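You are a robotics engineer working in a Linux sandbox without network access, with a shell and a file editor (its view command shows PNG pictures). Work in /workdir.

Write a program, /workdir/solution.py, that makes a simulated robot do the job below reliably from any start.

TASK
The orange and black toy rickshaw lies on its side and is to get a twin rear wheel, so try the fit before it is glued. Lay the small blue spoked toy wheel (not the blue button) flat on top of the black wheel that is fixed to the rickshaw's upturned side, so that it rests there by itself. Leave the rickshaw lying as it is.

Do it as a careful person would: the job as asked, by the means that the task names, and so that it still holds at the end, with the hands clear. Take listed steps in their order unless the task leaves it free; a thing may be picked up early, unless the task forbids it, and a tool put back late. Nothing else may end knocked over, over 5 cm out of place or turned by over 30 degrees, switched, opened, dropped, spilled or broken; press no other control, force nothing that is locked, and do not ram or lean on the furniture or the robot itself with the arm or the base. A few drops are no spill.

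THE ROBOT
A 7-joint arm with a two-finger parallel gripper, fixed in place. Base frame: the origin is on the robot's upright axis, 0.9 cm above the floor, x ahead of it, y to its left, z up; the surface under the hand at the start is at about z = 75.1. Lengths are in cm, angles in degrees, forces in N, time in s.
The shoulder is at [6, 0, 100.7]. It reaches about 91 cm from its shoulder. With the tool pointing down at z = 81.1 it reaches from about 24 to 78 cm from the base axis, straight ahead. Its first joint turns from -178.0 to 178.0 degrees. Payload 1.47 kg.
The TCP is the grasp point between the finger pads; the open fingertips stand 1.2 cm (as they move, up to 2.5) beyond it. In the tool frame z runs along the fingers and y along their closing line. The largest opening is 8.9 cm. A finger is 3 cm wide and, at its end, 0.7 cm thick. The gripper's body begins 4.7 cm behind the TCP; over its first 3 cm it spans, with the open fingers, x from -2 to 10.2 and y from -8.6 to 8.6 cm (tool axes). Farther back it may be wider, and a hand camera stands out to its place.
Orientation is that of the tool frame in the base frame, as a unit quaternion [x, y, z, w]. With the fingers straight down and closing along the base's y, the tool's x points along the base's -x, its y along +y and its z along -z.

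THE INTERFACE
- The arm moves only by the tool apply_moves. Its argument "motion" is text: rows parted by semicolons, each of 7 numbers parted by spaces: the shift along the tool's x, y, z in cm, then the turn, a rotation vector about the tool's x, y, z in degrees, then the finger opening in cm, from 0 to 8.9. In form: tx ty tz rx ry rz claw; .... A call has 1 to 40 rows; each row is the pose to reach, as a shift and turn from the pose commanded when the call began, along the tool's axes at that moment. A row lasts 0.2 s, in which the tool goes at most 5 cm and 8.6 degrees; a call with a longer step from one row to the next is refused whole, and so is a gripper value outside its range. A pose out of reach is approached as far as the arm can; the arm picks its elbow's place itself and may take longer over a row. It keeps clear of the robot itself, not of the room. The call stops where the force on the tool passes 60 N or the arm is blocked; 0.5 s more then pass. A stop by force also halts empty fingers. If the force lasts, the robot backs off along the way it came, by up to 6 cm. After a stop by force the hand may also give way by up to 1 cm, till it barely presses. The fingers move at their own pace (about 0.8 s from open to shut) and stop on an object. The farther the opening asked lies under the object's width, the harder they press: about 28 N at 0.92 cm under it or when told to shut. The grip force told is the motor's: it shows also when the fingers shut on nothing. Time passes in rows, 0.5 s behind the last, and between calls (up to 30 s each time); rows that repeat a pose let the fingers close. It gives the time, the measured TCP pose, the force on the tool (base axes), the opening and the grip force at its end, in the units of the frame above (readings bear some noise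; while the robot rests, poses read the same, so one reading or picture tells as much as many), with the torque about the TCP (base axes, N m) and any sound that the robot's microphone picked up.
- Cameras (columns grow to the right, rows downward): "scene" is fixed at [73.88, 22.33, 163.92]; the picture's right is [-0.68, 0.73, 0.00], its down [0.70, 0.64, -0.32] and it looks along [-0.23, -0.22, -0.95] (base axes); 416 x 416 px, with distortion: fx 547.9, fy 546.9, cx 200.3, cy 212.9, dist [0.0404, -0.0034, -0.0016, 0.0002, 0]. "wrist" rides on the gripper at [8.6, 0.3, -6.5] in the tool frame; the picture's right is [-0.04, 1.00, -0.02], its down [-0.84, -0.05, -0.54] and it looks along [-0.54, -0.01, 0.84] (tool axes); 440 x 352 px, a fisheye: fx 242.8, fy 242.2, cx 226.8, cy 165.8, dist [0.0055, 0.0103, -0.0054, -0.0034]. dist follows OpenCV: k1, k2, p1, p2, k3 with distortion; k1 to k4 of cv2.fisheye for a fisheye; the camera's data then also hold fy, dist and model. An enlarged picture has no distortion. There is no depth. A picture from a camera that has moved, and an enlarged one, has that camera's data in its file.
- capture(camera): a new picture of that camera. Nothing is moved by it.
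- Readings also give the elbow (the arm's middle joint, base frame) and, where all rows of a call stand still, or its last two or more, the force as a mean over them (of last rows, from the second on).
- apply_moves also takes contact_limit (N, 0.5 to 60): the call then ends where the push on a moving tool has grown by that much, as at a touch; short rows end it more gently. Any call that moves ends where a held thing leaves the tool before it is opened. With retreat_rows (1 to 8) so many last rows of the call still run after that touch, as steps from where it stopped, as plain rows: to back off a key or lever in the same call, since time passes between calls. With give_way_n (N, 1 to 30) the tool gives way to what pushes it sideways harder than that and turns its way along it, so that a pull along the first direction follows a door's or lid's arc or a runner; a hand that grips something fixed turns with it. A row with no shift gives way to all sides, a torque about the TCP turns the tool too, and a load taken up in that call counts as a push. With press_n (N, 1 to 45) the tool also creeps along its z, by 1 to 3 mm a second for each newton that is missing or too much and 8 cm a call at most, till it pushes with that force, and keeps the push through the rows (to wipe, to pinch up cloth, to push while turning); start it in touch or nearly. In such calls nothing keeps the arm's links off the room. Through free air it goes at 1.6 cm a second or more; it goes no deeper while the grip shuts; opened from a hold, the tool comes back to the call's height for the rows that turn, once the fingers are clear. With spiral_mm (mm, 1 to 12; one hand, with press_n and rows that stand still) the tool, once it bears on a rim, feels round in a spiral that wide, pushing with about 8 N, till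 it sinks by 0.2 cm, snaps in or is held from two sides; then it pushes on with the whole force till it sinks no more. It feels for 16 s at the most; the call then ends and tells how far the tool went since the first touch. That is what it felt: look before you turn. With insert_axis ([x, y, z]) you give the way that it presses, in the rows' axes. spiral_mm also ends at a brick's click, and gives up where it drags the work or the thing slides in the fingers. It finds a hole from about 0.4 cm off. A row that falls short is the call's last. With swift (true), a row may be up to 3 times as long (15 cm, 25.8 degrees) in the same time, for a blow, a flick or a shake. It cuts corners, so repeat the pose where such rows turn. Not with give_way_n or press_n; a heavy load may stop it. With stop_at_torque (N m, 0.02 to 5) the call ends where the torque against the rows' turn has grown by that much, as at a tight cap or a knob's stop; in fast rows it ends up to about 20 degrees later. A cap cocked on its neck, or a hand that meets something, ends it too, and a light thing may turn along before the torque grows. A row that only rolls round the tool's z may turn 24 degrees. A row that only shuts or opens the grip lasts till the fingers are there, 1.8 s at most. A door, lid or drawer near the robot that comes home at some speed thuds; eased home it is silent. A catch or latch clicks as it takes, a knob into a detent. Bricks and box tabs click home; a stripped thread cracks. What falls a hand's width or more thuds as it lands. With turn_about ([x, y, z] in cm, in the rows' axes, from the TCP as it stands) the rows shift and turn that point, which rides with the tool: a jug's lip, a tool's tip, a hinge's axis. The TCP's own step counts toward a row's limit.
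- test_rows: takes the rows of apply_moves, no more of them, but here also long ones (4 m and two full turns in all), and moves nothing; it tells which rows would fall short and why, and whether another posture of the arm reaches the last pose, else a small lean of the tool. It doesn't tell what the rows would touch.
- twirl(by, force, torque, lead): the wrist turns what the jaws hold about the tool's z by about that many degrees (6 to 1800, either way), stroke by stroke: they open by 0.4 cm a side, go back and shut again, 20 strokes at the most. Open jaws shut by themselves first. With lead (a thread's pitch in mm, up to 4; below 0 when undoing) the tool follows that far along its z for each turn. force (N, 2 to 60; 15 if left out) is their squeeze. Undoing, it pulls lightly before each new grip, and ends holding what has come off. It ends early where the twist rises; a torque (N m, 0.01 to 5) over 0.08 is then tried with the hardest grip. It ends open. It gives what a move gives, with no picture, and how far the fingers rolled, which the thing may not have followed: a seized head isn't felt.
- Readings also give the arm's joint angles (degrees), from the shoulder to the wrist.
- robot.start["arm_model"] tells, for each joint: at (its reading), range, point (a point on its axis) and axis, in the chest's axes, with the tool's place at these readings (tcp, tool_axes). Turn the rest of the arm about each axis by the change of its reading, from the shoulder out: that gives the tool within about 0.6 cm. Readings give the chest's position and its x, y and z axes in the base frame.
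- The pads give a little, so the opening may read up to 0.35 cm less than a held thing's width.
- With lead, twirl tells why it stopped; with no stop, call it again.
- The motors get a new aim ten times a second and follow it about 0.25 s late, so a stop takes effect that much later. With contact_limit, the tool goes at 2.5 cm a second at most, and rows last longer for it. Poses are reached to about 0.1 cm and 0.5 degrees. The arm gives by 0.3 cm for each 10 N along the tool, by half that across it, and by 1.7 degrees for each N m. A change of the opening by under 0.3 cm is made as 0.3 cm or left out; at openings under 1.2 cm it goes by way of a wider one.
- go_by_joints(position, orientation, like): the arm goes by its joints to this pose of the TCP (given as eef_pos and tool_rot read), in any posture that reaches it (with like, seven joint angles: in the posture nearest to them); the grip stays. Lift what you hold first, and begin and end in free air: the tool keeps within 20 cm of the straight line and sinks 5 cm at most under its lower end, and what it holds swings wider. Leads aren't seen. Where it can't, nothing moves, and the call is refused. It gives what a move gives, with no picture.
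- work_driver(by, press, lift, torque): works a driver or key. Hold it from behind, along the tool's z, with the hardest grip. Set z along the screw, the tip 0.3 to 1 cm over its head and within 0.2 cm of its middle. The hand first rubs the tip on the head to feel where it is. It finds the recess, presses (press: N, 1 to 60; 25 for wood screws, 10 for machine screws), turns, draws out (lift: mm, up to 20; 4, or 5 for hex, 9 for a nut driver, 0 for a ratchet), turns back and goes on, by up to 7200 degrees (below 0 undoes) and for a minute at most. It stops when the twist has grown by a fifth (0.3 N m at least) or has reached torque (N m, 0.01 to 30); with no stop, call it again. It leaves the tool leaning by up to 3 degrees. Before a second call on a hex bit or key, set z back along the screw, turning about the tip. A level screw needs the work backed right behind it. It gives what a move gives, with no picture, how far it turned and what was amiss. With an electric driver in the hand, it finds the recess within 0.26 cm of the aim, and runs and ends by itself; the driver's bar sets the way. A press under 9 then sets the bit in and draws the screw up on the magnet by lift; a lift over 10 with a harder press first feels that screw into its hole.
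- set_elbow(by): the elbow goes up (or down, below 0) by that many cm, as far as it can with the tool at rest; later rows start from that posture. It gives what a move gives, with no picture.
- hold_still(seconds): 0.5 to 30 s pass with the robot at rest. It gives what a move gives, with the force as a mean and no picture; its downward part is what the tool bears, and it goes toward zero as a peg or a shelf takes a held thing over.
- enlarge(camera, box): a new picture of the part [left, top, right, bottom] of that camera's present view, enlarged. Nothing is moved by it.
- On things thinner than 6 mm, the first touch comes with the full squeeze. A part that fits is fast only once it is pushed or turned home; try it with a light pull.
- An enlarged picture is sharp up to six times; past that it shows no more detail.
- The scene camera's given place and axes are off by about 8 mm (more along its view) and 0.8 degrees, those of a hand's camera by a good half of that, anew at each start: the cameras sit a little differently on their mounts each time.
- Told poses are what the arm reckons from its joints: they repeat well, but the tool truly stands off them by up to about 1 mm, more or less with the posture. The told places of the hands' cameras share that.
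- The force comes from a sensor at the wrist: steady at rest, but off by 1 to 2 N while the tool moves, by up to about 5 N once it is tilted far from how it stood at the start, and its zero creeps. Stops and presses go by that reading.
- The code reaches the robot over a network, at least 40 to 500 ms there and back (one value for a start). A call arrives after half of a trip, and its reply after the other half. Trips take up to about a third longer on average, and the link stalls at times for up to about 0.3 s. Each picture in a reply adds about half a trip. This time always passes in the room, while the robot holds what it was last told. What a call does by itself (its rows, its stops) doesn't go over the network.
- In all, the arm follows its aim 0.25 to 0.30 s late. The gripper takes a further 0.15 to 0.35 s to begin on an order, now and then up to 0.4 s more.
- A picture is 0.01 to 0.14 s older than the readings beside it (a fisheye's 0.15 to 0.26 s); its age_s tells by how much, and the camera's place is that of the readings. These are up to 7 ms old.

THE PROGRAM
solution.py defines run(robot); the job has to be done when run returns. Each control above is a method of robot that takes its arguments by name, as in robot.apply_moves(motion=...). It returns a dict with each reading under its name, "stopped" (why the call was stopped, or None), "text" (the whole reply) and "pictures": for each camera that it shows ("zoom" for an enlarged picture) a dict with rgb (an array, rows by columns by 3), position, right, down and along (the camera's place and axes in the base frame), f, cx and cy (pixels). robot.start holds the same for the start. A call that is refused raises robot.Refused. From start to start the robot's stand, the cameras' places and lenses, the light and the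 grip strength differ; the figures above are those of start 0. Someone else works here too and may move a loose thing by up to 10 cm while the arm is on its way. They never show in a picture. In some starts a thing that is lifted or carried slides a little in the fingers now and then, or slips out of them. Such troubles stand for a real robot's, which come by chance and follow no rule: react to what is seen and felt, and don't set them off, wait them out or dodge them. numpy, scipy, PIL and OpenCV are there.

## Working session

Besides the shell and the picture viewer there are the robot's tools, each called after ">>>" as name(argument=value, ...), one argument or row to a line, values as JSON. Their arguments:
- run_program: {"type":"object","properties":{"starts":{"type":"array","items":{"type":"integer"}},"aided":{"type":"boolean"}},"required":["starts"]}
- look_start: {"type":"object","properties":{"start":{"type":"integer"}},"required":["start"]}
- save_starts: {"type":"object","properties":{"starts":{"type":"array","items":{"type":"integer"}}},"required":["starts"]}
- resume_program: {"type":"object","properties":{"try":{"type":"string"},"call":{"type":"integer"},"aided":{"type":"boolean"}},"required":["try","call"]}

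Start 0 reads:
clock: 0.0
eef_pos: [35.5, 24.82, 97.11]
tool_rot: [0.0, 1.0, 0.0, 0.001]
ft_force: [0.0, 0.0, 0.0]
torque: [0.0, 0.0, 0.0]
gripper_width: 8.89
gripper_force: 0.1
joint angles: [43.5, -16.2, -3.1, 133.0, -1.1, 63.2, -139.0]
elbow: [3.9, -2.38, 130.31]
chest position: [-0.0, -0.0, 100.71]
chest axes: [[1.0, -0.0002, 0.0], [0.0002, 1.0, 0.0], [0.0, 0.0, 1.0]]
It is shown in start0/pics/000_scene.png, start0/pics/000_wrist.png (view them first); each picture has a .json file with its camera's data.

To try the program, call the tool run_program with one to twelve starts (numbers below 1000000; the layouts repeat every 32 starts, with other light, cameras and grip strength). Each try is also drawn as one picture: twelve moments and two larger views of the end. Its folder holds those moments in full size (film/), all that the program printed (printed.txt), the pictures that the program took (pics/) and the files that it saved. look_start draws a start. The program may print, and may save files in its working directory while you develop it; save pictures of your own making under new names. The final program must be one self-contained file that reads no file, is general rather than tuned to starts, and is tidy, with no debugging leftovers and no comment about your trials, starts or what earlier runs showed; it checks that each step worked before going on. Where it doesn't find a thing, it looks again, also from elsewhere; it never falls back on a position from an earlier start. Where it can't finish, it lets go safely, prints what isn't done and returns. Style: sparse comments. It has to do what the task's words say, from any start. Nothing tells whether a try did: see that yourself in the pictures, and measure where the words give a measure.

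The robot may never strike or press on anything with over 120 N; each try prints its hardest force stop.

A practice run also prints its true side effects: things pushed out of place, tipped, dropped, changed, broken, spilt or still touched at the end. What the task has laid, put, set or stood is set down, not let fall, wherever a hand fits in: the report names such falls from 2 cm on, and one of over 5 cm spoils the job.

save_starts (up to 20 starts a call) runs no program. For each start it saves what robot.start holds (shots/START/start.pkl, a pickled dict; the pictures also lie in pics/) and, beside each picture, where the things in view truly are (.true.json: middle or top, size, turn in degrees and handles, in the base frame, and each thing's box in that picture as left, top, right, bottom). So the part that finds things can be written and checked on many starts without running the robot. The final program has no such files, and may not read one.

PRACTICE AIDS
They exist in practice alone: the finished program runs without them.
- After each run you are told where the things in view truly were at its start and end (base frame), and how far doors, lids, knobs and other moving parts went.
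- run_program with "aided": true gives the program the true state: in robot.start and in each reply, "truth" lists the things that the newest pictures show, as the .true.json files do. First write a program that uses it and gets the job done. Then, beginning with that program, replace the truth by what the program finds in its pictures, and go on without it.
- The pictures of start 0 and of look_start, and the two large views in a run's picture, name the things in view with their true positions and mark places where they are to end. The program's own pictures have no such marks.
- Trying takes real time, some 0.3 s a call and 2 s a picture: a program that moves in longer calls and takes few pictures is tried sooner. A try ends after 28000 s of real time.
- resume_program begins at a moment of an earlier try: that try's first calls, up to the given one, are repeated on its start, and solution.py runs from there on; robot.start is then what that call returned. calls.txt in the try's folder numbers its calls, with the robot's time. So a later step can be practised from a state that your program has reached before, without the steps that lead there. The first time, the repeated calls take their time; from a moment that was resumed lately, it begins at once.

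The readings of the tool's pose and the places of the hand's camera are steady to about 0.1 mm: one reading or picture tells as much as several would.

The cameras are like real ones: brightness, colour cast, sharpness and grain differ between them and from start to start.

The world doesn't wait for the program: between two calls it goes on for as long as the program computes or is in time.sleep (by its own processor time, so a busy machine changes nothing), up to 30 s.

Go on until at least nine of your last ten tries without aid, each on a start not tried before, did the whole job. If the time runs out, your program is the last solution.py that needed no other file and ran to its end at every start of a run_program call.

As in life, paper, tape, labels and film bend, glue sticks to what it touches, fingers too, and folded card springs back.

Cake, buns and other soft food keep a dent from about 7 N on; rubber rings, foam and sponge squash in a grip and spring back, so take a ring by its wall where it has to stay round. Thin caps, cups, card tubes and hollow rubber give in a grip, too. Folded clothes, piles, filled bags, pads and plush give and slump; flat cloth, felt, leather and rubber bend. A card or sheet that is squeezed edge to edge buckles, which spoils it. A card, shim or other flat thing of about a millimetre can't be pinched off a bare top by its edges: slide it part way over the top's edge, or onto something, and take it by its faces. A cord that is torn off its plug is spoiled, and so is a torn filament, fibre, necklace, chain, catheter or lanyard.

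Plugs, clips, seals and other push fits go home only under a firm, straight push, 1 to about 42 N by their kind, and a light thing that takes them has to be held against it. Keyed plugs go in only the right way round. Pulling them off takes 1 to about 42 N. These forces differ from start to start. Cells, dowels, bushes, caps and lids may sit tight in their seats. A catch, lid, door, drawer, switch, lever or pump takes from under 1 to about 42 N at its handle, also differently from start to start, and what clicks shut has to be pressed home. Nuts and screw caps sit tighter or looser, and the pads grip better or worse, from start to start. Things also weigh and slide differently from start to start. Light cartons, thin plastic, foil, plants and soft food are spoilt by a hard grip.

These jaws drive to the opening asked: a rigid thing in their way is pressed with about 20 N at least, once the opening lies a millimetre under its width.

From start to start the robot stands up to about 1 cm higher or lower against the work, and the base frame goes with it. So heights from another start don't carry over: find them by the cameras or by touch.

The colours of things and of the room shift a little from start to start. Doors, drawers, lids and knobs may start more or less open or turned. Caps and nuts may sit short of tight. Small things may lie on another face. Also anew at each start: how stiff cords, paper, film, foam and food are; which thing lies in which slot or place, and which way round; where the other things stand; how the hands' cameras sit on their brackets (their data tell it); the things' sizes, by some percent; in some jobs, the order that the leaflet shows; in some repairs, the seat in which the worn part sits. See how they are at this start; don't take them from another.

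View /workdir/start0/pics/000_scene.png

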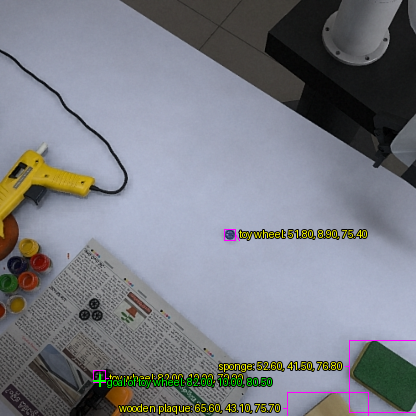

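View /workdir/start0/pics/000_wrist.png

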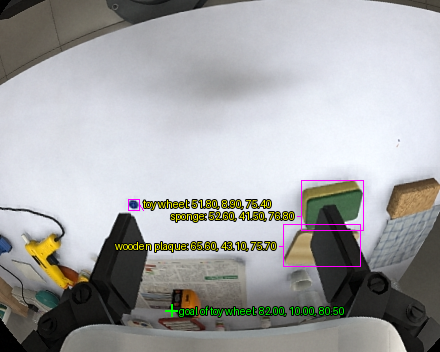

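```bash
cd /workdir; ls -laR . | head -50; cat start0/pics/*.json; nproc; python3 -c "import cv2, scipy, numpy; print(cv2.__version__, scipy.__version__, numpy.__version__)"
```

```text
.:
total 16
drwxr-xr-x  4 agent agent 4096 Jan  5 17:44 .
drwxr-xr-x 22 root  root  4096 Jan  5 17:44 ..
drwxr-xr-x  2 agent agent 4096 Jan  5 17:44 pics
drwxr-xr-x  3 agent agent 4096 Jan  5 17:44 start0

./pics:
total 8
drwxr-xr-x 2 agent agent 4096 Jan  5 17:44 .
drwxr-xr-x 4 agent agent 4096 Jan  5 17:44 ..

./start0:
total 12
drwxr-xr-x 3 agent agent 4096 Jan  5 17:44 .
drwxr-xr-x 4 agent agent 4096 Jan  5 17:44 ..
drwxr-xr-x 2 agent agent 4096 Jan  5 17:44 pics

./start0/pics:
total 472
drwxr-xr-x 2 agent agent   4096 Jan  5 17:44 .
drwxr-xr-x 3 agent agent   4096 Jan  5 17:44 ..
-rw-r--r-- 1 agent agent    273 Jan  1  1970 000_scene.json
-rw-r--r-- 1 agent agent 256763 Jan  1  1970 000_scene.png
-rw-r--r-- 1 agent agent    274 Jan  1  1970 000_wrist.json
-rw-r--r-- 1 agent agent 206672 Jan  1  1970 000_wrist.png
{"position": [73.88, 22.33, 163.92], "right": [-0.679, 0.7341, 0.0], "down": [0.6957, 0.6435, -0.3194], "along": [-0.2345, -0.2169, -0.9476], "f": 547.9, "cx": 200.3, "cy": 212.9, "fy": 546.9, "dist": [0.0404, -0.0034, -0.0016, 0.0002, 0], "model": "radial", "age_s": 0.05}{"position": [26.81, 25.06, 103.67], "right": [0.0418, 0.9989, 0.0174], "down": [0.8377, -0.0445, 0.5443], "along": [0.5445, -0.0082, -0.8387], "f": 242.8, "cx": 226.8, "cy": 165.8, "fy": 242.2, "dist": [0.0055, 0.0103, -0.0054, -0.0034], "model": "fisheye", "age_s": 0.173}2
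4.12.0 1.16.1 2.3.5
```

>>> save_starts(
  starts=[0,1,2,3,4,5,6,7,8,9,10,11,12,13,14,15,16,17,18,19],
)

```text
shots/0: start.pkl, pics/000_scene.true.json, pics/000_wrist.true.json
shots/1: start.pkl, pics/000_scene.true.json, pics/000_wrist.true.json
shots/2: start.pkl, pics/000_scene.true.json, pics/000_wrist.true.json
shots/3: start.pkl, pics/000_scene.true.json, pics/000_wrist.true.json
shots/4: start.pkl, pics/000_scene.true.json, pics/000_wrist.true.json
shots/5: start.pkl, pics/000_scene.true.json, pics/000_wrist.true.json
shots/6: start.pkl, pics/000_scene.true.json, pics/000_wrist.true.json
shots/7: start.pkl, pics/000_scene.true.json, pics/000_wrist.true.json
shots/8: start.pkl, pics/000_scene.true.json, pics/000_wrist.true.json
shots/9: start.pkl, pics/000_scene.true.json, pics/000_wrist.true.json
shots/10: start.pkl, pics/000_scene.true.json, pics/000_wrist.true.json
shots/11: start.pkl, pics/000_scene.true.json, pics/000_wrist.true.json
shots/12: start.pkl, pics/000_scene.true.json, pics/000_wrist.true.json
shots/13: start.pkl, pics/000_scene.true.json, pics/000_wrist.true.json
shots/14: start.pkl, pics/000_scene.true.json, pics/000_wrist.true.json
shots/15: start.pkl, pics/000_scene.true.json, pics/000_wrist.true.json
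shots/16: start.pkl, pics/000_scene.true.json, pics/000_wrist.true.json
shots/17: start.pkl, pics/000_scene.true.json, pics/000_wrist.true.json
shots/18: start.pkl, pics/000_scene.true.json, pics/000_wrist.true.json
shots/19: start.pkl, pics/000_scene.true.json, pics/000_wrist.true.json
```

>>> look_start(
  start=1,
)

```text
clock: 0.0
eef_pos: [44.77, -29.12, 100.3]
tool_rot: [0.0, 1.0, 0.0, 0.0]
ft_force: [0.0, 0.0, 0.0]
torque: [0.0, 0.0, 0.0]
gripper_width: 8.88
gripper_force: 0.0
joint angles: [-31.7, 1.7, -5.3, 109.0, 0.1, 69.4, 142.9]
elbow: [10.88, -3.59, 129.81]
chest position: [-0.01, 0.01, 100.71]
chest axes: [[1.0, 0.0003, 0.0], [-0.0003, 1.0, 0.0], [0.0, 0.0, 1.0]]
pictures: runs/002_start1/pics/000_scene.png, runs/002_start1/pics/000_wrist.png
```

>>> save_starts(
  starts=[20,21,22,23,24,25,26,27,28,29,30,31],
)

```text
shots/20: start.pkl, pics/000_scene.true.json, pics/000_wrist.true.json
shots/21: start.pkl, pics/000_scene.true.json, pics/000_wrist.true.json
shots/22: start.pkl, pics/000_scene.true.json, pics/000_wrist.true.json
shots/23: start.pkl, pics/000_scene.true.json, pics/000_wrist.true.json
shots/24: start.pkl, pics/000_scene.true.json, pics/000_wrist.true.json
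shots/25: start.pkl, pics/000_scene.true.json, pics/000_wrist.true.json
shots/26: start.pkl, pics/000_scene.true.json, pics/000_wrist.true.json
shots/27: start.pkl, pics/000_scene.true.json, pics/000_wrist.true.json
shots/28: start.pkl, pics/000_scene.true.json, pics/000_wrist.true.json
shots/29: start.pkl, pics/000_scene.true.json, pics/000_wrist.true.json
shots/30: start.pkl, pics/000_scene.true.json, pics/000_wrist.true.json
shots/31: start.pkl, pics/000_scene.true.json, pics/000_wrist.true.json
```

```bash
cd /workdir; cat shots/0/pics/*.true.json; echo; python3 -c "
import pickle
s=pickle.load(open('shots/0/start.pkl','rb'))
for k,v in s.items():
    if k=='pictures':
        for c,p in v.items(): print(c,{a:(b if a!='rgb' else b.shape) for a,b in p.items()})
    else: print(k,repr(v))
"
```

```text
{"time_s": 0.0, "things": [{"name": "toy wheel", "centre": [51.8, 8.9, 75.4], "size": [1.7, 1.7, 0.5], "yaw": -84.0, "tilt": 0, "foot_top_z": [75.1, 75.6], "box": [224, 229, 235, 240]}, {"name": "toy wheel", "centre": [82.0, 10.0, 79.9], "size": [1.7, 1.7, 0.5], "yaw": -74.0, "tilt": 2, "foot_top_z": [79.6, 80.2], "box": [93, 370, 105, 382]}, {"name": "sponge", "centre": [52.6, 41.5, 76.8], "corners": [[56.1, 37.4, 75.4], [54.9, 46.3, 75.4], [49.0, 45.5, 75.4], [50.2, 36.6, 76.8]], "top_z": 78.3, "box": [349, 340, 419, 412]}, {"name": "wooden plaque", "centre": [65.6, 43.1, 75.7], "size": [14.0, 10.0, 1.2], "yaw": -101.0, "tilt": 0, "foot_top_z": [75.1, 76.3], "box": [287, 392, 368, 431]}]}{"time_s": 0.0, "things": [{"name": "toy wheel", "centre": [51.8, 8.9, 75.4], "size": [1.7, 1.7, 0.5], "yaw": -84.0, "tilt": 0, "foot_top_z": [75.1, 75.6], "box": [128, 199, 139, 210]}, {"name": "toy wheel", "centre": [82.0, 10.0, 79.9], "size": [1.7, 1.7, 0.5], "yaw": -74.0, "tilt":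 2, "foot_top_z": [79.6, 80.2]}, {"name": "sponge", "centre": [52.6, 41.5, 76.8], "corners": [[56.1, 37.4, 75.4], [54.9, 46.3, 75.4], [49.0, 45.5, 75.4], [50.2, 36.6, 76.8]], "top_z": 78.3, "box": [301, 180, 363, 230]}, {"name": "wooden plaque", "centre": [65.6, 43.1, 75.7], "size": [14.0, 10.0, 1.2], "yaw": -101.0, "tilt": 0, "foot_top_z": [75.1, 76.3], "box": [283, 224, 360, 266]}]}
stopped None
text 'clock: 0.0\neef_pos: [35.5, 24.82, 97.11]\ntool_rot: [0.0, 1.0, 0.0, 0.001]\nft_force: [0.0, 0.0, 0.0]\ntorque: [0.0, 0.0, 0.0]\ngripper_width: 8.89\ngripper_force: 0.1\njoint angles: [43.5, -16.2, -3.1, 133.0, -1.1, 63.2, -139.0]\nelbow: [3.9, -2.38, 130.31]\nchest position: [-0.0, -0.0, 100.71]\nchest axes: [[1.0, -0.0002, 0.0], [0.0002, 1.0, 0.0], [0.0, 0.0, 1.0]]'
clock 0.0
eef_pos [35.5, 24.82, 97.11]
tool_rot [0.0, 1.0, 0.0, 0.001]
ft_force [0.0, 0.0, 0.0]
torque [0.0, 0.0, 0.0]
gripper_width 8.89
gripper_force 0.1
joint angles [43.5, -16.2, -3.1, 133.0, -1.1, 63.2, -139.0]
elbow [3.9, -2.38, 130.31]
chest position [-0.0, -0.0, 100.71]
chest axes [[1.0, -0.0002, 0.0], [0.0002, 1.0, 0.0], [0.0, 0.0, 1.0]]
scene {'position': array([ 73.88,  22.33, 163.92]), 'right': array([-0.679 ,  0.7341,  0.    ]), 'down': array([ 0.6957,  0.6435, -0.3194]), 'along': array([-0.2345, -0.2169, -0.9476]), 'f': 547.9, 'cx': 200.3, 'cy': 212.9, 'fy': 546.9, 'dist': array([ 0.0404, -0.0034, -0.0016,  0.0002,  0.    ]), 'model': 'radial', 'age_s': 0.05, 'rgb': (416, 416, 3)}
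wrist {'position': array([ 26.81,  25.06, 103.67]), 'right': array([0.0418, 0.9989, 0.0174]), 'down': array([ 0.8377, -0.0445,  0.5443]), 'along': array([ 0.5445, -0.0082, -0.8387]), 'f': 242.8, 'cx': 226.8, 'cy': 165.8, 'fy': 242.2, 'dist': array([ 0.0055,  0.0103, -0.0054, -0.0034]), 'model': 'fisheye', 'age_s': 0.173, 'rgb': (352, 440, 3)}
arm_model {'at': [43.5, -16.24, -3.08, 133.0, -1.09, 63.17, -139.03], 'range': [[-175.0, 175.0], [-116.0, 118.0], [-175.0, 175.0], [-3.0, 181.0], [-175.0, 175.0], [-95.0, 178.0], [-175.0, 175.0]], 'point': [[6.0, 0.0, 0.0], [6.0, 0.0, 0.0], [0.06, -5.64, 28.13], [3.9, -2.38, 29.6], [29.71, 19.86, 21.08], [29.71, 19.86, 21.08], [35.46, 24.84, 11.39]], 'axis': [[0.0, 0.0, 1.0], [-0.6883, 0.7254, 0.0], [-0.2029, -0.1925, 0.9601], [-0.6499, 0.7598, 0.015], [0.674, 0.5854, -0.4506], [-0.6565, 0.7543, -0.0019], [0.002, -0.0008, -1.0]], 'slides': [False, False, False, False, False, False, False], 'tcp': [35.49, 24.83, -3.59], 'tool_axes': [[-1.0, -0.001, -0.002], [-0.001, 1.0, -0.0008], [0.002, -0.0008, -1.0]]}
```

View /workdir/runs/002_start1/pics/000_scene.png

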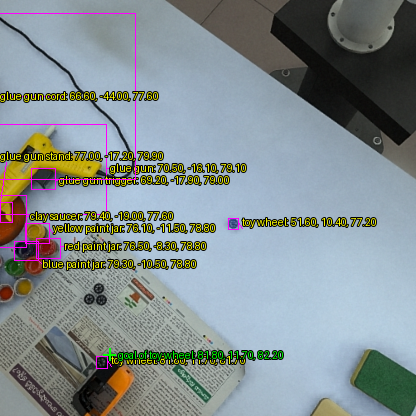

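View /workdir/runs/002_start1/pics/000_wrist.png

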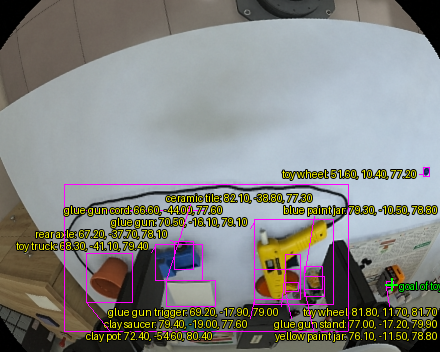

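```bash
cd /workdir; cat > tab.py <<'E'
import pickle,json,numpy as np,cv2
ims=[];ws=[]
names={}
for i in range(32):
    s=pickle.load(open(f'shots/{i}/start.pkl','rb'))
    th={}
    for c in('scene','wrist'):
        for t in json.load(open(f'shots/{i}/pics/000_{c}.true.json'))['things']:
            th[(t['name'],tuple(t.get('centre',t.get('top',[]))))]=t
    print(i,s['eef_pos'],s['tool_rot'],s['pictures']['scene']['position'])
    for k,t in th.items():
        names.setdefault(k[0],[]).append((i,k[1],t.get('size')))
        if 'wheel' in k[0] or 'button' in k[0] or 'rick' in k[0]: print('    ',{a:b for a,b in t.items() if a!='box'})
    ims.append(s['pictures']['scene']['rgb']);ws.append(s['pictures']['wrist']['rgb'])
for n,v in names.items(): print(n,len(v),v[:3])
for j in range(3):
    a=ims[j*12:j*12+12]; a+= [a[0]*0]*(12-len(a))
    cv2.imwrite(f'pics/sc{j}.png',np.vstack([np.hstack(a[r*4:r*4+4]) for r in range(3)])[...,::-1])
    a=ws[j*12:j*12+12]; a+= [a[0]*0]*(12-len(a))
    cv2.imwrite(f'pics/wr{j}.png',np.vstack([np.hstack(a[r*4:r*4+4]) for r in range(3)])[...,::-1])
E
python3 tab.py
```

```text
0 [35.5, 24.82, 97.11] [0.0, 1.0, 0.0, 0.001] [ 73.88  22.33 163.92]
     {'name': 'toy wheel', 'centre': [51.8, 8.9, 75.4], 'size': [1.7, 1.7, 0.5], 'yaw': -84.0, 'tilt': 0, 'foot_top_z': [75.1, 75.6]}
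     {'name': 'toy wheel', 'centre': [82.0, 10.0, 79.9], 'size': [1.7, 1.7, 0.5], 'yaw': -74.0, 'tilt': 2, 'foot_top_z': [79.6, 80.2]}
1 [44.77, -29.12, 100.3] [0.0, 1.0, 0.0, 0.0] [ 66.77  18.57 166.02]
     {'name': 'toy wheel', 'centre': [51.6, 10.4, 77.2], 'size': [1.7, 1.7, 0.5], 'yaw': -83.0, 'tilt': 0, 'foot_top_z': [76.9, 77.4]}
     {'name': 'toy wheel', 'centre': [81.8, 11.7, 81.7], 'size': [1.7, 1.7, 0.5], 'yaw': -73.0, 'tilt': 2, 'foot_top_z': [81.4, 82.0]}
2 [45.32, 9.32, 98.23] [0.001, 1.0, -0.001, 0.0] [ 88.85 -23.93 148.57]
     {'name': 'toy wheel', 'centre': [48.3, 8.9, 76.3], 'size': [1.7, 1.7, 0.5], 'yaw': -90.0, 'tilt': 0, 'foot_top_z': [76.0, 76.6]}
     {'name': 'toy wheel', 'centre': [78.5, 6.4, 80.8], 'size': [1.7, 1.7, 0.5], 'yaw': -80.0, 'tilt': 2, 'foot_top_z': [80.5, 81.1]}
     {'name': 'toy wheel', 'centre': [70.7, -2.0, 76.3], 'size': [1.7, 1.7, 0.5], 'yaw': -90.0, 'tilt': 0, 'foot_top_z': [76.1, 76.6]}
     {'name': 'toy wheel', 'centre': [71.9, -0.4, 76.3], 'size': [1.7, 1.7, 0.5], 'yaw': -65.0, 'tilt': 0, 'foot_top_z': [76.1, 76.6]}
     {'name': 'toy wheel', 'centre': [73.0, -2.1, 76.3], 'size': [1.7, 1.7, 0.5], 'yaw': -40.0, 'tilt': 0, 'foot_top_z': [76.1, 76.6]}
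     {'name': 'toy rickshaw', 'centre': [81.8, 8.8, 78.6], 'size': [9.4, 5.0, 6.2], 'yaw': -3.0, 'tilt': 90, 'foot_top_z': [76.0, 81.1]}
3 [52.83, 7.93, 94.55] [0.0, 1.0, 0.001, 0.001] [ 85.44  62.3  128.79]
     {'name': 'toy wheel', 'centre': [46.7, 10.6, 75.7], 'size': [1.7, 1.7, 0.5], 'yaw': -87.0, 'tilt': 0, 'foot_top_z': [75.4, 75.9]}
     {'name': 'toy wheel', 'centre': [76.9, 9.6, 80.2], 'size': [1.7, 1.7, 0.5], 'yaw': -77.0, 'tilt': 2, 'foot_top_z': [79.9, 80.5]}
     {'name': 'toy wheel', 'centre': [69.5, 0.8, 75.7], 'size': [1.7, 1.7, 0.5], 'yaw': -87.0, 'tilt': 0, 'foot_top_z': [75.4, 76.0]}
     {'name': 'toy wheel', 'centre': [70.6, 2.5, 75.7], 'size': [1.7, 1.7, 0.5], 'yaw': -62.0, 'tilt': 0, 'foot_top_z': [75.4, 76.0]}
     {'name': 'toy wheel', 'centre': [71.8, 0.8, 75.7], 'size': [1.7, 1.7, 0.5], 'yaw': -38.0, 'tilt': 0, 'foot_top_z': [75.4, 76.0]}
     {'name': 'toy rickshaw', 'centre': [80.1, 12.1, 77.9], 'size': [9.4, 5.0, 6.2], 'yaw': 0.0, 'tilt': 90, 'foot_top_z': [75.4, 80.5]}
4 [51.55, -13.94, 97.15] [-0.002, 1.0, 0.001, -0.001] [ 45.81 -10.12 167.23]
     {'name': 'toy wheel', 'centre': [44.0, 12.3, 76.3], 'size': [1.7, 1.7, 0.5], 'yaw': -88.0, 'tilt': 0, 'foot_top_z': [76.0, 76.6]}
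     {'name': 'toy wheel', 'centre': [74.2, 11.2, 80.8], 'size': [1.7, 1.7, 0.5], 'yaw': -78.0, 'tilt': 2, 'foot_top_z': [80.5, 81.1]}
     {'name': 'toy wheel', 'centre': [66.8, 2.4, 76.3], 'size': [1.7, 1.7, 0.5], 'yaw': -88.0, 'tilt': 0, 'foot_top_z': [76.1, 76.6]}
     {'name': 'toy wheel', 'centre': [69.1, 2.4, 76.3], 'size': [1.7, 1.7, 0.5], 'yaw': -38.0, 'tilt': 0, 'foot_top_z': [76.1, 76.6]}
5 [38.54, 16.13, 98.92] [0.0, 1.0, -0.001, 0.0] [ 82.65 -38.7  138.44]
     {'name': 'toy wheel', 'centre': [46.1, 7.1, 75.5], 'size': [1.7, 1.7, 0.5], 'yaw': -92.0, 'tilt': 0, 'foot_top_z': [75.2, 75.7]}
     {'name': 'toy wheel', 'centre': [76.2, 3.5, 80.0], 'size': [1.7, 1.7, 0.5], 'yaw': -82.0, 'tilt': 2, 'foot_top_z': [79.7, 80.3]}
     {'name': 'toy wheel', 'centre': [68.1, -4.6, 75.5], 'size': [1.7, 1.7, 0.5], 'yaw': -92.0, 'tilt': 0, 'foot_top_z': [75.2, 75.8]}
     {'name': 'toy wheel', 'centre': [69.3, -3.1, 75.5], 'size': [1.7, 1.7, 0.5], 'yaw': -67.0, 'tilt': 0, 'foot_top_z': [75.2, 75.8]}
     {'name': 'toy wheel', 'centre': [70.4, -4.8, 75.5], 'size': [1.7, 1.7, 0.5], 'yaw': -42.0, 'tilt': 0, 'foot_top_z': [75.2, 75.8]}
6 [34.33, 25.3, 98.17] [0.0, 1.0, -0.001, 0.001] [ 54.66  12.43 168.06]
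     {'name': 'toy wheel', 'centre': [44.5, 7.6, 77.2], 'size': [1.7, 1.7, 0.5], 'yaw': -88.0, 'tilt': 0, 'foot_top_z': [76.9, 77.5]}
     {'name': 'toy wheel', 'centre': [74.7, 6.1, 81.7], 'size': [1.7, 1.7, 0.5], 'yaw': -78.0, 'tilt': 2, 'foot_top_z': [81.4, 82.0]}
7 [28.85, -39.61, 102.55] [-0.001, 1.0, 0.0, 0.001] [  1.91 -65.21 161.29]
     {'name': 'toy wheel', 'centre': [15.6, -43.0, 75.6], 'size': [1.7, 1.7, 0.5], 'yaw': -174.0, 'tilt': 0, 'foot_top_z': [75.3, 75.8]}
     {'name': 'toy wheel', 'centre': [16.5, -73.3, 80.1], 'size': [1.7, 1.7, 0.5], 'yaw': -164.0, 'tilt': 2, 'foot_top_z': [79.8, 80.4]}
     {'name': 'toy wheel', 'centre': [8.9, -67.5, 75.6], 'size': [1.7, 1.7, 0.5], 'yaw': -149.0, 'tilt': 0, 'foot_top_z': [75.3, 75.9]}
     {'name': 'toy wheel', 'centre': [7.2, -66.5, 75.6], 'size': [1.7, 1.7, 0.5], 'yaw': -174.0, 'tilt': 0, 'foot_top_z': [75.3, 75.9]}
     {'name': 'toy rickshaw', 'centre': [19.2, -76.3, 77.8], 'size': [9.4, 5.0, 6.2], 'yaw': -86.0, 'tilt': 90, 'foot_top_z': [75.3, 80.4]}
8 [36.35, 14.42, 101.86] [0.0, 1.0, -0.001, -0.001] [ 72.6   15.64 161.93]
     {'name': 'toy wheel', 'centre': [48.2, 7.7, 75.6], 'size': [1.7, 1.7, 0.5], 'yaw': -95.0, 'tilt': 0, 'foot_top_z': [75.4, 75.9]}
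     {'name': 'toy wheel', 'centre': [78.1, 2.8, 80.1], 'size': [1.7, 1.7, 0.5], 'yaw': -85.0, 'tilt': 2, 'foot_top_z': [79.8, 80.4]}
9 [9.96, -50.74, 98.22] [0.0, 1.0, 0.0, 0.0] [  4.43 -58.23 165.05]
     {'name': 'toy wheel', 'centre': [6.5, -43.1, 76.0], 'size': [1.7, 1.7, 0.5], 'yaw': -175.0, 'tilt': 0, 'foot_top_z': [75.7, 76.3]}
     {'name': 'toy wheel', 'centre': [6.6, -73.4, 80.5], 'size': [1.7, 1.7, 0.5], 'yaw': -165.0, 'tilt': 2, 'foot_top_z': [80.2, 80.8]}
     {'name': 'toy wheel', 'centre': [-0.8, -67.4, 76.0], 'size': [1.7, 1.7, 0.5], 'yaw': -150.0, 'tilt': 0, 'foot_top_z': [75.8, 76.3]}
     {'name': 'toy wheel', 'centre': [-2.5, -66.4, 76.0], 'size': [1.7, 1.7, 0.5], 'yaw': -175.0, 'tilt': 0, 'foot_top_z': [75.8, 76.3]}
     {'name': 'toy wheel', 'centre': [-2.4, -68.7, 76.0], 'size': [1.7, 1.7, 0.5], 'yaw': -125.0, 'tilt': 0, 'foot_top_z': [75.8, 76.3]}
     {'name': 'toy rickshaw', 'centre': [9.3, -76.5, 78.3], 'size': [9.4, 5.0, 6.2], 'yaw': -88.0, 'tilt': 90, 'foot_top_z': [75.7, 80.8]}
10 [41.05, 21.32, 103.77] [0.0, 1.0, 0.0, 0.0] [ 86.88  38.41 152.29]
     {'name': 'toy wheel', 'centre': [47.8, 10.5, 75.8], 'size': [1.7, 1.7, 0.5], 'yaw': -86.0, 'tilt': 0, 'foot_top_z': [75.5, 76.0]}
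     {'name': 'toy wheel', 'centre': [78.1, 10.1, 80.3], 'size': [1.7, 1.7, 0.5], 'yaw': -76.0, 'tilt': 2, 'foot_top_z': [80.0, 80.6]}
11 [45.74, -27.56, 99.76] [0.001, 1.0, 0.0, 0.0] [ 58.12   9.22 165.78]
     {'name': 'toy wheel', 'centre': [45.1, 4.6, 76.4], 'size': [1.7, 1.7, 0.5], 'yaw': -89.0, 'tilt': 0, 'foot_top_z': [76.1, 76.7]}
     {'name': 'toy wheel', 'centre': [75.3, 2.6, 80.9], 'size': [1.7, 1.7, 0.5], 'yaw': -79.0, 'tilt': 2, 'foot_top_z': [80.6, 81.2]}
12 [44.98, -28.83, 99.55] [0.0, 1.0, 0.0, 0.001] [ 63.9   17.13 163.91]
     {'name': 'toy wheel', 'centre': [44.8, 9.9, 76.0], 'size': [1.7, 1.7, 0.5], 'yaw': -89.0, 'tilt': 0, 'foot_top_z': [75.7, 76.2]}
     {'name': 'toy wheel', 'centre': [75.0, 7.9, 80.5], 'size': [1.7, 1.7, 0.5], 'yaw': -79.0, 'tilt': 2, 'foot_top_z': [80.2, 80.8]}
13 [43.96, -30.32, 101.29] [0.0, 1.0, 0.0, 0.0] [ 69.04 -21.12 166.82]
     {'name': 'toy wheel', 'centre': [46.6, 5.4, 76.5], 'size': [1.7, 1.7, 0.5], 'yaw': -92.0, 'tilt': 0, 'foot_top_z': [76.2, 76.7]}
     {'name': 'toy wheel', 'centre': [76.7, 1.8, 81.0], 'size': [1.7, 1.7, 0.5], 'yaw': -82.0, 'tilt': 2, 'foot_top_z': [80.7, 81.3]}
14 [38.75, -5.66, 105.02] [0.0, 1.0, 0.0, 0.0] [ 79.66  60.68 127.27]
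     {'name': 'toy wheel', 'centre': [46.9, 8.7, 76.1], 'size': [1.7, 1.7, 0.5], 'yaw': -91.0, 'tilt': 0, 'foot_top_z': [75.9, 76.4]}
     {'name': 'toy wheel', 'centre': [77.1, 5.8, 80.6], 'size': [1.7, 1.7, 0.5], 'yaw': -81.0, 'tilt': 2, 'foot_top_z': [80.3, 80.9]}
     {'name': 'toy wheel', 'centre': [69.2, -2.5, 76.2], 'size': [1.7, 1.7, 0.5], 'yaw': -91.0, 'tilt': 0, 'foot_top_z': [75.9, 76.4]}
     {'name': 'toy wheel', 'centre': [70.4, -0.9, 76.2], 'size': [1.7, 1.7, 0.5], 'yaw': -66.0, 'tilt': 0, 'foot_top_z': [75.9, 76.4]}
     {'name': 'toy wheel', 'centre': [71.5, -2.6, 76.2], 'size': [1.7, 1.7, 0.5], 'yaw': -41.0, 'tilt': 0, 'foot_top_z': [75.9, 76.4]}
15 [44.88, 28.93, 98.29] [0.0, 1.0, 0.0, 0.0] [ 60.95  12.89 166.87]
     {'name': 'toy wheel', 'centre': [46.8, 6.1, 75.6], 'size': [1.7, 1.7, 0.5], 'yaw': -86.0, 'tilt': 0, 'foot_top_z': [75.3, 75.8]}
     {'name': 'toy wheel', 'centre': [77.1, 5.9, 80.1], 'size': [1.7, 1.7, 0.5], 'yaw': -76.0, 'tilt': 2, 'foot_top_z': [79.8, 80.4]}
16 [45.43, 9.89, 97.9] [0.0, 1.0, 0.0, 0.0] [ 69.07  -9.08 161.89]
     {'name': 'toy wheel', 'centre': [44.4, 8.3, 76.9], 'size': [1.7, 1.7, 0.5], 'yaw': -89.0, 'tilt': 0, 'foot_top_z': [76.6, 77.1]}
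     {'name': 'toy wheel', 'centre': [74.6, 6.6, 81.4], 'size': [1.7, 1.7, 0.5], 'yaw': -79.0, 'tilt': 2, 'foot_top_z': [81.1, 81.7]}
     {'name': 'toy wheel', 'centre': [67.1, -2.1, 76.9], 'size': [1.7, 1.7, 0.5], 'yaw': -89.0, 'tilt': 0, 'foot_top_z': [76.6, 77.2]}
     {'name': 'toy wheel', 'centre': [68.2, -0.4, 76.9], 'size': [1.7, 1.7, 0.5], 'yaw': -64.0, 'tilt': 0, 'foot_top_z': [76.6, 77.2]}
     {'name': 'toy wheel', 'centre': [69.3, -2.1, 76.9], 'size': [1.7, 1.7, 0.5], 'yaw': -39.0, 'tilt': 0, 'foot_top_z': [76.6, 77.2]}
     {'name': 'toy rickshaw', 'centre': [77.9, 9.0, 79.1], 'size': [9.4, 5.0, 6.2], 'yaw': -1.0, 'tilt': 90, 'foot_top_z': [76.6, 81.7]}
17 [43.88, 25.48, 95.23] [0.0, 1.0, -0.001, 0.0] [ 91.94  53.18 141.37]
     {'name': 'toy wheel', 'centre': [50.3, 8.1, 75.3], 'size': [1.7, 1.7, 0.5], 'yaw': -97.0, 'tilt': 0, 'foot_top_z': [75.0, 75.5]}
     {'name': 'toy wheel', 'centre': [80.0, 2.3, 79.8], 'size': [1.7, 1.7, 0.5], 'yaw': -87.0, 'tilt': 2, 'foot_top_z': [79.5, 80.1]}
18 [49.78, -19.27, 95.74] [-0.001, 1.0, 0.0, 0.0] [ 32.9   14.13 161.36]
     {'name': 'toy wheel', 'centre': [46.0, 0.7, 75.9], 'size': [1.7, 1.7, 0.5], 'yaw': -94.0, 'tilt': 0, 'foot_top_z': [75.6, 76.2]}
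     {'name': 'toy wheel', 'centre': [75.9, -3.8, 80.4], 'size': [1.7, 1.7, 0.5], 'yaw': -84.0, 'tilt': 2, 'foot_top_z': [80.1, 80.7]}
     {'name': 'toy wheel', 'centre': [67.6, -11.7, 75.9], 'size': [1.7, 1.7, 0.5], 'yaw': -94.0, 'tilt': 0, 'foot_top_z': [75.7, 76.2]}
     {'name': 'toy wheel', 'centre': [68.9, -10.2, 75.9], 'size': [1.7, 1.7, 0.5], 'yaw': -69.0, 'tilt': 0, 'foot_top_z': [75.7, 76.2]}
     {'name': 'toy wheel', 'centre': [69.9, -12.0, 75.9], 'size': [1.7, 1.7, 0.5], 'yaw': -44.0, 'tilt': 0, 'foot_top_z': [75.7, 76.2]}
19 [47.35, -21.31, 98.37] [-0.001, 1.0, 0.0, 0.0] [100.04  24.02 138.52]
     {'name': 'toy wheel', 'centre': [48.3, 3.4, 76.2], 'size': [1.7, 1.7, 0.5], 'yaw': -97.0, 'tilt': 0, 'foot_top_z': [75.9, 76.4]}
     {'name': 'toy wheel', 'centre': [77.9, -2.5, 80.7], 'size': [1.7, 1.7, 0.5], 'yaw': -87.0, 'tilt': 2, 'foot_top_z': [80.4, 81.0]}
     {'name': 'toy wheel', 'centre': [69.2, -10.0, 76.2], 'size': [1.7, 1.7, 0.5], 'yaw': -97.0, 'tilt': 0, 'foot_top_z': [75.9, 76.5]}
     {'name': 'toy wheel', 'centre': [70.6, -8.6, 76.2], 'size': [1.7, 1.7, 0.5], 'yaw': -72.0, 'tilt': 0, 'foot_top_z': [75.9, 76.5]}
     {'name': 'toy wheel', 'centre': [71.5, -10.4, 76.2], 'size': [1.7, 1.7, 0.5], 'yaw': -47.0, 'tilt': 0, 'foot_top_z': [75.9, 76.5]}
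20 [45.41, -8.92, 102.04] [0.0, 1.0, 0.0, 0.0] [ 70.47   9.51 162.5 ]
     {'name': 'toy wheel', 'centre': [46.5, 2.0, 76.6], 'size': [1.7, 1.7, 0.5], 'yaw': -93.0, 'tilt': 0, 'foot_top_z': [76.4, 76.9]}
     {'name': 'toy wheel', 'centre': [76.5, -2.1, 81.1], 'size': [1.7, 1.7, 0.5], 'yaw': -83.0, 'tilt': 2, 'foot_top_z': [80.8, 81.4]}
     {'name': 'toy wheel', 'centre': [68.2, -10.1, 76.6], 'size': [1.7, 1.7, 0.5], 'yaw': -93.0, 'tilt': 0, 'foot_top_z': [76.4, 76.9]}
     {'name': 'toy wheel', 'centre': [69.5, -8.6, 76.7], 'size': [1.7, 1.7, 0.5], 'yaw': -68.0, 'tilt': 0, 'foot_top_z': [76.4, 76.9]}
     {'name': 'toy wheel', 'centre': [70.5, -10.4, 76.7], 'size': [1.7, 1.7, 0.5], 'yaw': -44.0, 'tilt': 0, 'foot_top_z': [76.4, 76.9]}
21 [36.03, 14.34, 94.58] [0.0, 1.0, 0.0, 0.0] [ 11.58 -41.55 129.57]
     {'name': 'toy wheel', 'centre': [48.0, 8.3, 75.9], 'size': [1.7, 1.7, 0.5], 'yaw': -89.0, 'tilt': 0, 'foot_top_z': [75.7, 76.2]}
     {'name': 'toy wheel', 'centre': [78.3, 6.7, 80.5], 'size': [1.7, 1.7, 0.5], 'yaw': -79.0, 'tilt': 2, 'foot_top_z': [80.2, 80.8]}
     {'name': 'toy wheel', 'centre': [70.7, -2.0, 76.0], 'size': [1.7, 1.7, 0.5], 'yaw': -89.0, 'tilt': 0, 'foot_top_z': [75.7, 76.2]}
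     {'name': 'toy wheel', 'centre': [71.9, -0.3, 76.0], 'size': [1.7, 1.7, 0.5], 'yaw': -64.0, 'tilt': 0, 'foot_top_z': [75.7, 76.2]}
     {'name': 'toy wheel', 'centre': [73.0, -2.0, 76.0], 'size': [1.7, 1.7, 0.5], 'yaw': -39.0, 'tilt': 0, 'foot_top_z': [75.7, 76.2]}
22 [44.95, -28.82, 102.4] [-0.001, 1.0, 0.0, 0.0] [ 99.05  28.6  139.67]
     {'name': 'toy wheel', 'centre': [48.4, 8.8, 75.3], 'size': [1.7, 1.7, 0.5], 'yaw': -92.0, 'tilt': 0, 'foot_top_z': [75.0, 75.6]}
     {'name': 'toy wheel', 'centre': [78.5, 5.6, 79.8], 'size': [1.7, 1.7, 0.5], 'yaw': -82.0, 'tilt': 2, 'foot_top_z': [79.5, 80.1]}
23 [46.91, 6.89, 102.92] [0.0, 1.0, -0.001, 0.0] [ 72.74  -8.56 160.49]
     {'name': 'toy wheel', 'centre': [46.6, 8.1, 75.8], 'size': [1.7, 1.7, 0.5], 'yaw': -85.0, 'tilt': 0, 'foot_top_z': [75.5, 76.1]}
     {'name': 'toy wheel', 'centre': [76.9, 8.2, 80.3], 'size': [1.7, 1.7, 0.5], 'yaw': -76.0, 'tilt': 2, 'foot_top_z': [80.0, 80.6]}
     {'name': 'toy wheel', 'centre': [69.8, -0.9, 75.8], 'size': [1.7, 1.7, 0.5], 'yaw': -85.0, 'tilt': 0, 'foot_top_z': [75.6, 76.1]}
     {'name': 'toy wheel', 'centre': [70.9, 0.8, 75.8], 'size': [1.7, 1.7, 0.5], 'yaw': -60.0, 'tilt': 0, 'foot_top_z': [75.6, 76.1]}
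     {'name': 'toy wheel', 'centre': [72.1, -0.8, 75.8], 'size': [1.7, 1.7, 0.5], 'yaw': -36.0, 'tilt': 0, 'foot_top_z': [75.6, 76.1]}
     {'name': 'toy rickshaw', 'centre': [80.0, 10.8, 78.1], 'size': [9.4, 5.0, 6.2], 'yaw': 2.0, 'tilt': 90, 'foot_top_z': [75.5, 80.6]}
24 [45.12, 16.19, 102.52] [0.0, 1.0, 0.0, 0.0] [ 89.95 -30.05 140.73]
     {'name': 'toy wheel', 'centre': [45.5, 8.4, 77.2], 'size': [1.7, 1.7, 0.5], 'yaw': -90.0, 'tilt': 0, 'foot_top_z': [76.9, 77.5]}
     {'name': 'toy wheel', 'centre': [75.6, 6.1, 81.7], 'size': [1.7, 1.7, 0.5], 'yaw': -80.0, 'tilt': 2, 'foot_top_z': [81.4, 82.0]}
     {'name': 'toy wheel', 'centre': [69.1, -0.8, 77.2], 'size': [1.7, 1.7, 0.5], 'yaw': -65.0, 'tilt': 0, 'foot_top_z': [77.0, 77.5]}
     {'name': 'toy wheel', 'centre': [67.9, -2.4, 77.2], 'size': [1.7, 1.7, 0.5], 'yaw': -90.0, 'tilt': 0, 'foot_top_z': [77.0, 77.5]}
     {'name': 'toy wheel', 'centre': [70.2, -2.5, 77.2], 'size': [1.7, 1.7, 0.5], 'yaw': -40.0, 'tilt': 0, 'foot_top_z': [77.0, 77.5]}
     {'name': 'toy rickshaw', 'centre': [78.9, 8.4, 79.5], 'size': [9.4, 5.0, 6.2], 'yaw': -2.0, 'tilt': 90, 'foot_top_z': [76.9, 82.0]}
25 [43.68, -0.32, 103.9] [0.002, 1.0, 0.001, 0.0] [ 91.21  64.82 106.67]
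     {'name': 'toy wheel', 'centre': [49.9, 6.2, 75.6], 'size': [1.7, 1.7, 0.5], 'yaw': -96.0, 'tilt': 0, 'foot_top_z': [75.3, 75.8]}
     {'name': 'toy wheel', 'centre': [79.7, 0.5, 80.1], 'size': [1.7, 1.7, 0.5], 'yaw': -86.0, 'tilt': 2, 'foot_top_z': [79.8, 80.4]}
     {'name': 'toy wheel', 'centre': [71.0, -7.1, 75.6], 'size': [1.7, 1.7, 0.5], 'yaw': -96.0, 'tilt': 0, 'foot_top_z': [75.3, 75.9]}
     {'name': 'toy wheel', 'centre': [72.4, -5.6, 75.6], 'size': [1.7, 1.7, 0.5], 'yaw': -71.0, 'tilt': 0, 'foot_top_z': [75.3, 75.9]}
     {'name': 'toy wheel', 'centre': [73.3, -7.4, 75.6], 'size': [1.7, 1.7, 0.5], 'yaw': -47.0, 'tilt': 0, 'foot_top_z': [75.3, 75.9]}
26 [31.72, 30.17, 98.44] [0.0, 1.0, 0.0, 0.0] [ 22.47 -56.37 111.21]
     {'name': 'toy wheel', 'centre': [48.7, 1.0, 75.7], 'size': [1.7, 1.7, 0.5], 'yaw': -95.0, 'tilt': 0, 'foot_top_z': [75.4, 75.9]}
     {'name': 'toy wheel', 'centre': [78.5, -4.0, 80.2], 'size': [1.7, 1.7, 0.5], 'yaw': -85.0, 'tilt': 2, 'foot_top_z': [79.9, 80.5]}
27 [35.66, 31.36, 100.09] [0.001, 1.0, 0.0, 0.001] [ 93.04 -49.   108.74]
     {'name': 'toy wheel', 'centre': [48.0, 4.4, 75.4], 'size': [1.7, 1.7, 0.5], 'yaw': -96.0, 'tilt': 0, 'foot_top_z': [75.2, 75.7]}
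     {'name': 'toy wheel', 'centre': [77.8, -1.1, 80.0], 'size': [1.7, 1.7, 0.5], 'yaw': -86.0, 'tilt': 2, 'foot_top_z': [79.7, 80.3]}
28 [48.19, -23.0, 96.16] [0.0, 1.0, 0.0, 0.0] [ 77.58  23.96 153.06]
     {'name': 'toy wheel', 'centre': [45.9, 1.4, 76.4], 'size': [1.7, 1.7, 0.5], 'yaw': -93.0, 'tilt': 0, 'foot_top_z': [76.2, 76.7]}
     {'name': 'toy wheel', 'centre': [76.0, -2.4, 81.0], 'size': [1.7, 1.7, 0.5], 'yaw': -83.0, 'tilt': 2, 'foot_top_z': [80.7, 81.3]}
     {'name': 'toy wheel', 'centre': [67.8, -10.5, 76.5], 'size': [1.7, 1.7, 0.5], 'yaw': -93.0, 'tilt': 0, 'foot_top_z': [76.2, 76.7]}
     {'name': 'toy wheel', 'centre': [70.1, -10.7, 76.5], 'size': [1.7, 1.7, 0.5], 'yaw': -43.0, 'tilt': 0, 'foot_top_z': [76.2, 76.7]}
     {'name': 'toy wheel', 'centre': [69.0, -8.9, 76.5], 'size': [1.7, 1.7, 0.5], 'yaw': -68.0, 'tilt': 0, 'foot_top_z': [76.2, 76.7]}
29 [45.39, -9.02, 102.53] [0.0, 1.0, -0.002, 0.0] [ 13.59  50.8  131.84]
     {'name': 'toy wheel', 'centre': [48.2, 7.4, 76.3], 'size': [1.7, 1.7, 0.5], 'yaw': -89.0, 'tilt': 0, 'foot_top_z': [76.1, 76.6]}
     {'name': 'toy wheel', 'centre': [78.4, 5.7, 80.9], 'size': [1.7, 1.7, 0.5], 'yaw': -79.0, 'tilt': 2, 'foot_top_z': [80.6, 81.2]}
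     {'name': 'toy wheel', 'centre': [70.8, -3.0, 76.4], 'size': [1.7, 1.7, 0.5], 'yaw': -89.0, 'tilt': 0, 'foot_top_z': [76.1, 76.6]}
     {'name': 'toy wheel', 'centre': [71.9, -1.3, 76.4], 'size': [1.7, 1.7, 0.5], 'yaw': -64.0, 'tilt': 0, 'foot_top_z': [76.1, 76.6]}
     {'name': 'toy wheel', 'centre': [73.1, -3.0, 76.4], 'size': [1.7, 1.7, 0.5], 'yaw': -39.0, 'tilt': 0, 'foot_top_z': [76.1, 76.6]}
30 [46.21, 2.11, 102.97] [0.0, 1.0, 0.001, 0.0] [ 70.7  -10.42 161.64]
     {'name': 'toy wheel', 'centre': [46.8, 1.9, 75.4], 'size': [1.7, 1.7, 0.5], 'yaw': -93.0, 'tilt': 0, 'foot_top_z': [75.2, 75.7]}
     {'name': 'toy wheel', 'centre': [76.8, -2.2, 80.0], 'size': [1.7, 1.7, 0.5], 'yaw': -83.0, 'tilt': 2, 'foot_top_z': [79.7, 80.3]}
     {'name': 'toy wheel', 'centre': [68.5, -10.2, 75.5], 'size': [1.7, 1.7, 0.5], 'yaw': -93.0, 'tilt': 0, 'foot_top_z': [75.2, 75.7]}
     {'name': 'toy wheel', 'centre': [69.8, -8.7, 75.5], 'size': [1.7, 1.7, 0.5], 'yaw': -68.0, 'tilt': 0, 'foot_top_z': [75.2, 75.7]}
     {'name': 'toy wheel', 'centre': [70.8, -10.5, 75.5], 'size': [1.7, 1.7, 0.5], 'yaw': -44.0, 'tilt': 0, 'foot_top_z': [75.2, 75.7]}
     {'name': 'toy rickshaw', 'centre': [80.2, -0.1, 77.7], 'size': [9.4, 5.0, 6.2], 'yaw': -6.0, 'tilt': 90, 'foot_top_z': [75.1, 80.2]}
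31 [46.27, -2.23, 98.43] [0.0, 1.0, -0.001, -0.001] [ 37.8   18.41 163.62]
     {'name': 'toy wheel', 'centre': [47.2, 9.4, 76.1], 'size': [1.7, 1.7, 0.5], 'yaw': -89.0, 'tilt': 0, 'foot_top_z': [75.8, 76.3]}
     {'name': 'toy wheel', 'centre': [77.4, 7.6, 80.6], 'size': [1.7, 1.7, 0.5], 'yaw': -79.0, 'tilt': 2, 'foot_top_z': [80.3, 80.9]}
     {'name': 'toy wheel', 'centre': [69.8, -1.0, 76.1], 'size': [1.7, 1.7, 0.5], 'yaw': -89.0, 'tilt': 0, 'foot_top_z': [75.8, 76.4]}
     {'name': 'toy wheel', 'centre': [70.9, 0.6, 76.1], 'size': [1.7, 1.7, 0.5], 'yaw': -64.0, 'tilt': 0, 'foot_top_z': [75.8, 76.4]}
     {'name': 'toy wheel', 'centre': [72.1, -1.1, 76.1], 'size': [1.7, 1.7, 0.5], 'yaw': -39.0, 'tilt': 0, 'foot_top_z': [75.8, 76.4]}
toy wheel 119 [(0, (51.8, 8.9, 75.4), [1.7, 1.7, 0.5]), (0, (82.0, 10.0, 79.9), [1.7, 1.7, 0.5]), (1, (51.6, 10.4, 77.2), [1.7, 1.7, 0.5])]
sponge 17 [(0, (52.6, 41.5, 76.8), None), (2, (52.5, 41.0, 77.7), None), (5, (52.8, 39.2, 76.8), None)]
wooden plaque 12 [(0, (65.6, 43.1, 75.7), [14.0, 10.0, 1.2]), (5, (66.8, 42.0, 75.8), [14.0, 10.0, 1.2]), (6, (60.6, 44.3, 77.5), [14.0, 10.0, 1.2])]
rear axle 8 [(1, (67.2, -37.7, 78.1), None), (4, (55.9, -37.0, 77.2), None), (11, (55.5, -45.0, 77.3), None)]
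glue gun 19 [(1, (70.5, -16.1, 79.1), [21.1, 14.4, 3.1]), (2, (63.9, -19.8, 78.3), [21.1, 14.4, 3.1]), (3, (63.6, -17.3, 77.6), [21.1, 14.4, 3.1])]
toy truck 5 [(1, (68.3, -41.1, 79.4), [11.3, 4.2, 3.4]), (11, (56.3, -48.5, 78.6), [11.3, 4.2, 3.4]), (12, (56.0, -43.1, 78.2), [11.3, 4.2, 3.4])]
glue gun trigger 20 [(1, (69.2, -17.9, 79.0), None), (2, (62.3, -21.4, 78.1), None), (3, (62.1, -19.0, 77.5), None)]
glue gun cord 5 [(1, (66.6, -44.0, 77.6), None), (11, (56.1, -52.2, 76.8), None), (12, (54.6, -46.3, 76.4), None)]
glue gun stand 18 [(1, (77.0, -17.2, 79.9), None), (2, (70.2, -21.7, 79.0), None), (3, (70.0, -18.9, 78.4), None)]
yellow paint jar 20 [(1, (76.1, -11.5, 78.8), [3.0, 3.0, 3.8]), (2, (70.0, -15.8, 77.9), [3.0, 3.0, 3.8]), (3, (69.5, -13.0, 77.3), [3.0, 3.0, 3.8])]
clay saucer 12 [(1, (79.4, -19.0, 77.6), [10.3, 10.3, 1.3]), (4, (69.5, -19.2, 76.7), [10.3, 10.3, 1.3]), (11, (69.6, -27.7, 76.8), [10.3, 10.3, 1.3])]
clay pot 3 [(1, (72.4, -54.6, 80.4), [8.0, 7.8, 6.9]), (12, (58.6, -57.0, 79.2), [8.0, 7.8, 6.9]), (22, (59.6, -58.6, 78.5), [8.0, 7.8, 6.9])]
red paint jar 21 [(1, (76.5, -8.3, 78.8), [3.0, 3.0, 3.8]), (2, (70.8, -12.7, 77.9), [3.0, 3.0, 3.8]), (3, (70.1, -9.9, 77.3), [3.0, 3.0, 3.8])]
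blue paint jar 19 [(1, (79.3, -10.5, 78.8), [3.0, 3.0, 3.8]), (3, (72.7, -12.3, 77.3), [3.0, 3.0, 3.8]), (4, (70.0, -10.7, 77.9), [3.0, 3.0, 3.8])]
ceramic tile 4 [(1, (82.1, -38.8, 77.3), [10.0, 10.0, 0.7]), (12, (69.9, -42.3, 76.1), [10.0, 10.0, 0.7]), (13, (69.0, -48.0, 76.6), [10.0, 10.0, 0.7])]
newspaper 11 [(2, (77.4, 7.1, 76.1), None), (3, (75.8, 10.2, 75.5), None), (7, (17.0, -72.1, 75.4), None)]
toy rickshaw 8 [(2, (81.8, 8.8, 78.6), [9.4, 5.0, 6.2]), (3, (80.1, 12.1, 77.9), [9.4, 5.0, 6.2]), (7, (19.2, -76.3, 77.8), [9.4, 5.0, 6.2])]
orange paint jar 17 [(3, (73.5, -9.2, 77.3), [3.0, 3.0, 3.8]), (4, (70.7, -7.6, 77.9), [3.0, 3.0, 3.8]), (9, (-12.3, -70.7, 77.6), [3.0, 3.0, 3.8])]
green paint jar 12 [(3, (75.7, -11.5, 77.3), [3.0, 3.0, 3.8]), (4, (73.0, -9.9, 77.9), [3.0, 3.0, 3.8]), (9, (-14.5, -73.0, 77.6), [3.0, 3.0, 3.8])]
yellow paint jar cap 7 [(3, (77.4, -8.5, 76.1), [3.0, 3.0, 1.2]), (4, (74.6, -7.0, 76.7), [3.0, 3.0, 1.2]), (9, (-11.5, -74.5, 76.4), [3.0, 3.0, 1.2])]
red paint jar cap 6 [(4, (75.0, -13.6, 76.7), [3.0, 3.0, 1.2]), (11, (75.3, -22.2, 76.8), [3.0, 3.0, 1.2]), (18, (73.9, -28.5, 76.3), [3.0, 3.0, 1.2])]
sanding block 4 [(6, (49.2, 59.4, 78.4), [11.0, 6.2, 3.0]), (15, (43.0, 60.0, 76.8), [11.0, 6.2, 3.0]), (26, (53.7, 54.3, 76.9), [11.0, 6.2, 3.0])]
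mixing cup 3 [(7, (45.0, -65.4, 77.0), [5.2, 5.1, 3.3]), (15, (76.4, 41.1, 76.9), [5.2, 5.1, 3.3]), (17, (82.1, 36.9, 76.7), [5.2, 5.1, 3.3])]
front axle 4 [(11, (57.0, -51.6, 77.3), None), (12, (56.7, -46.3, 76.9), None), (13, (55.6, -51.3, 77.4), None)]
```

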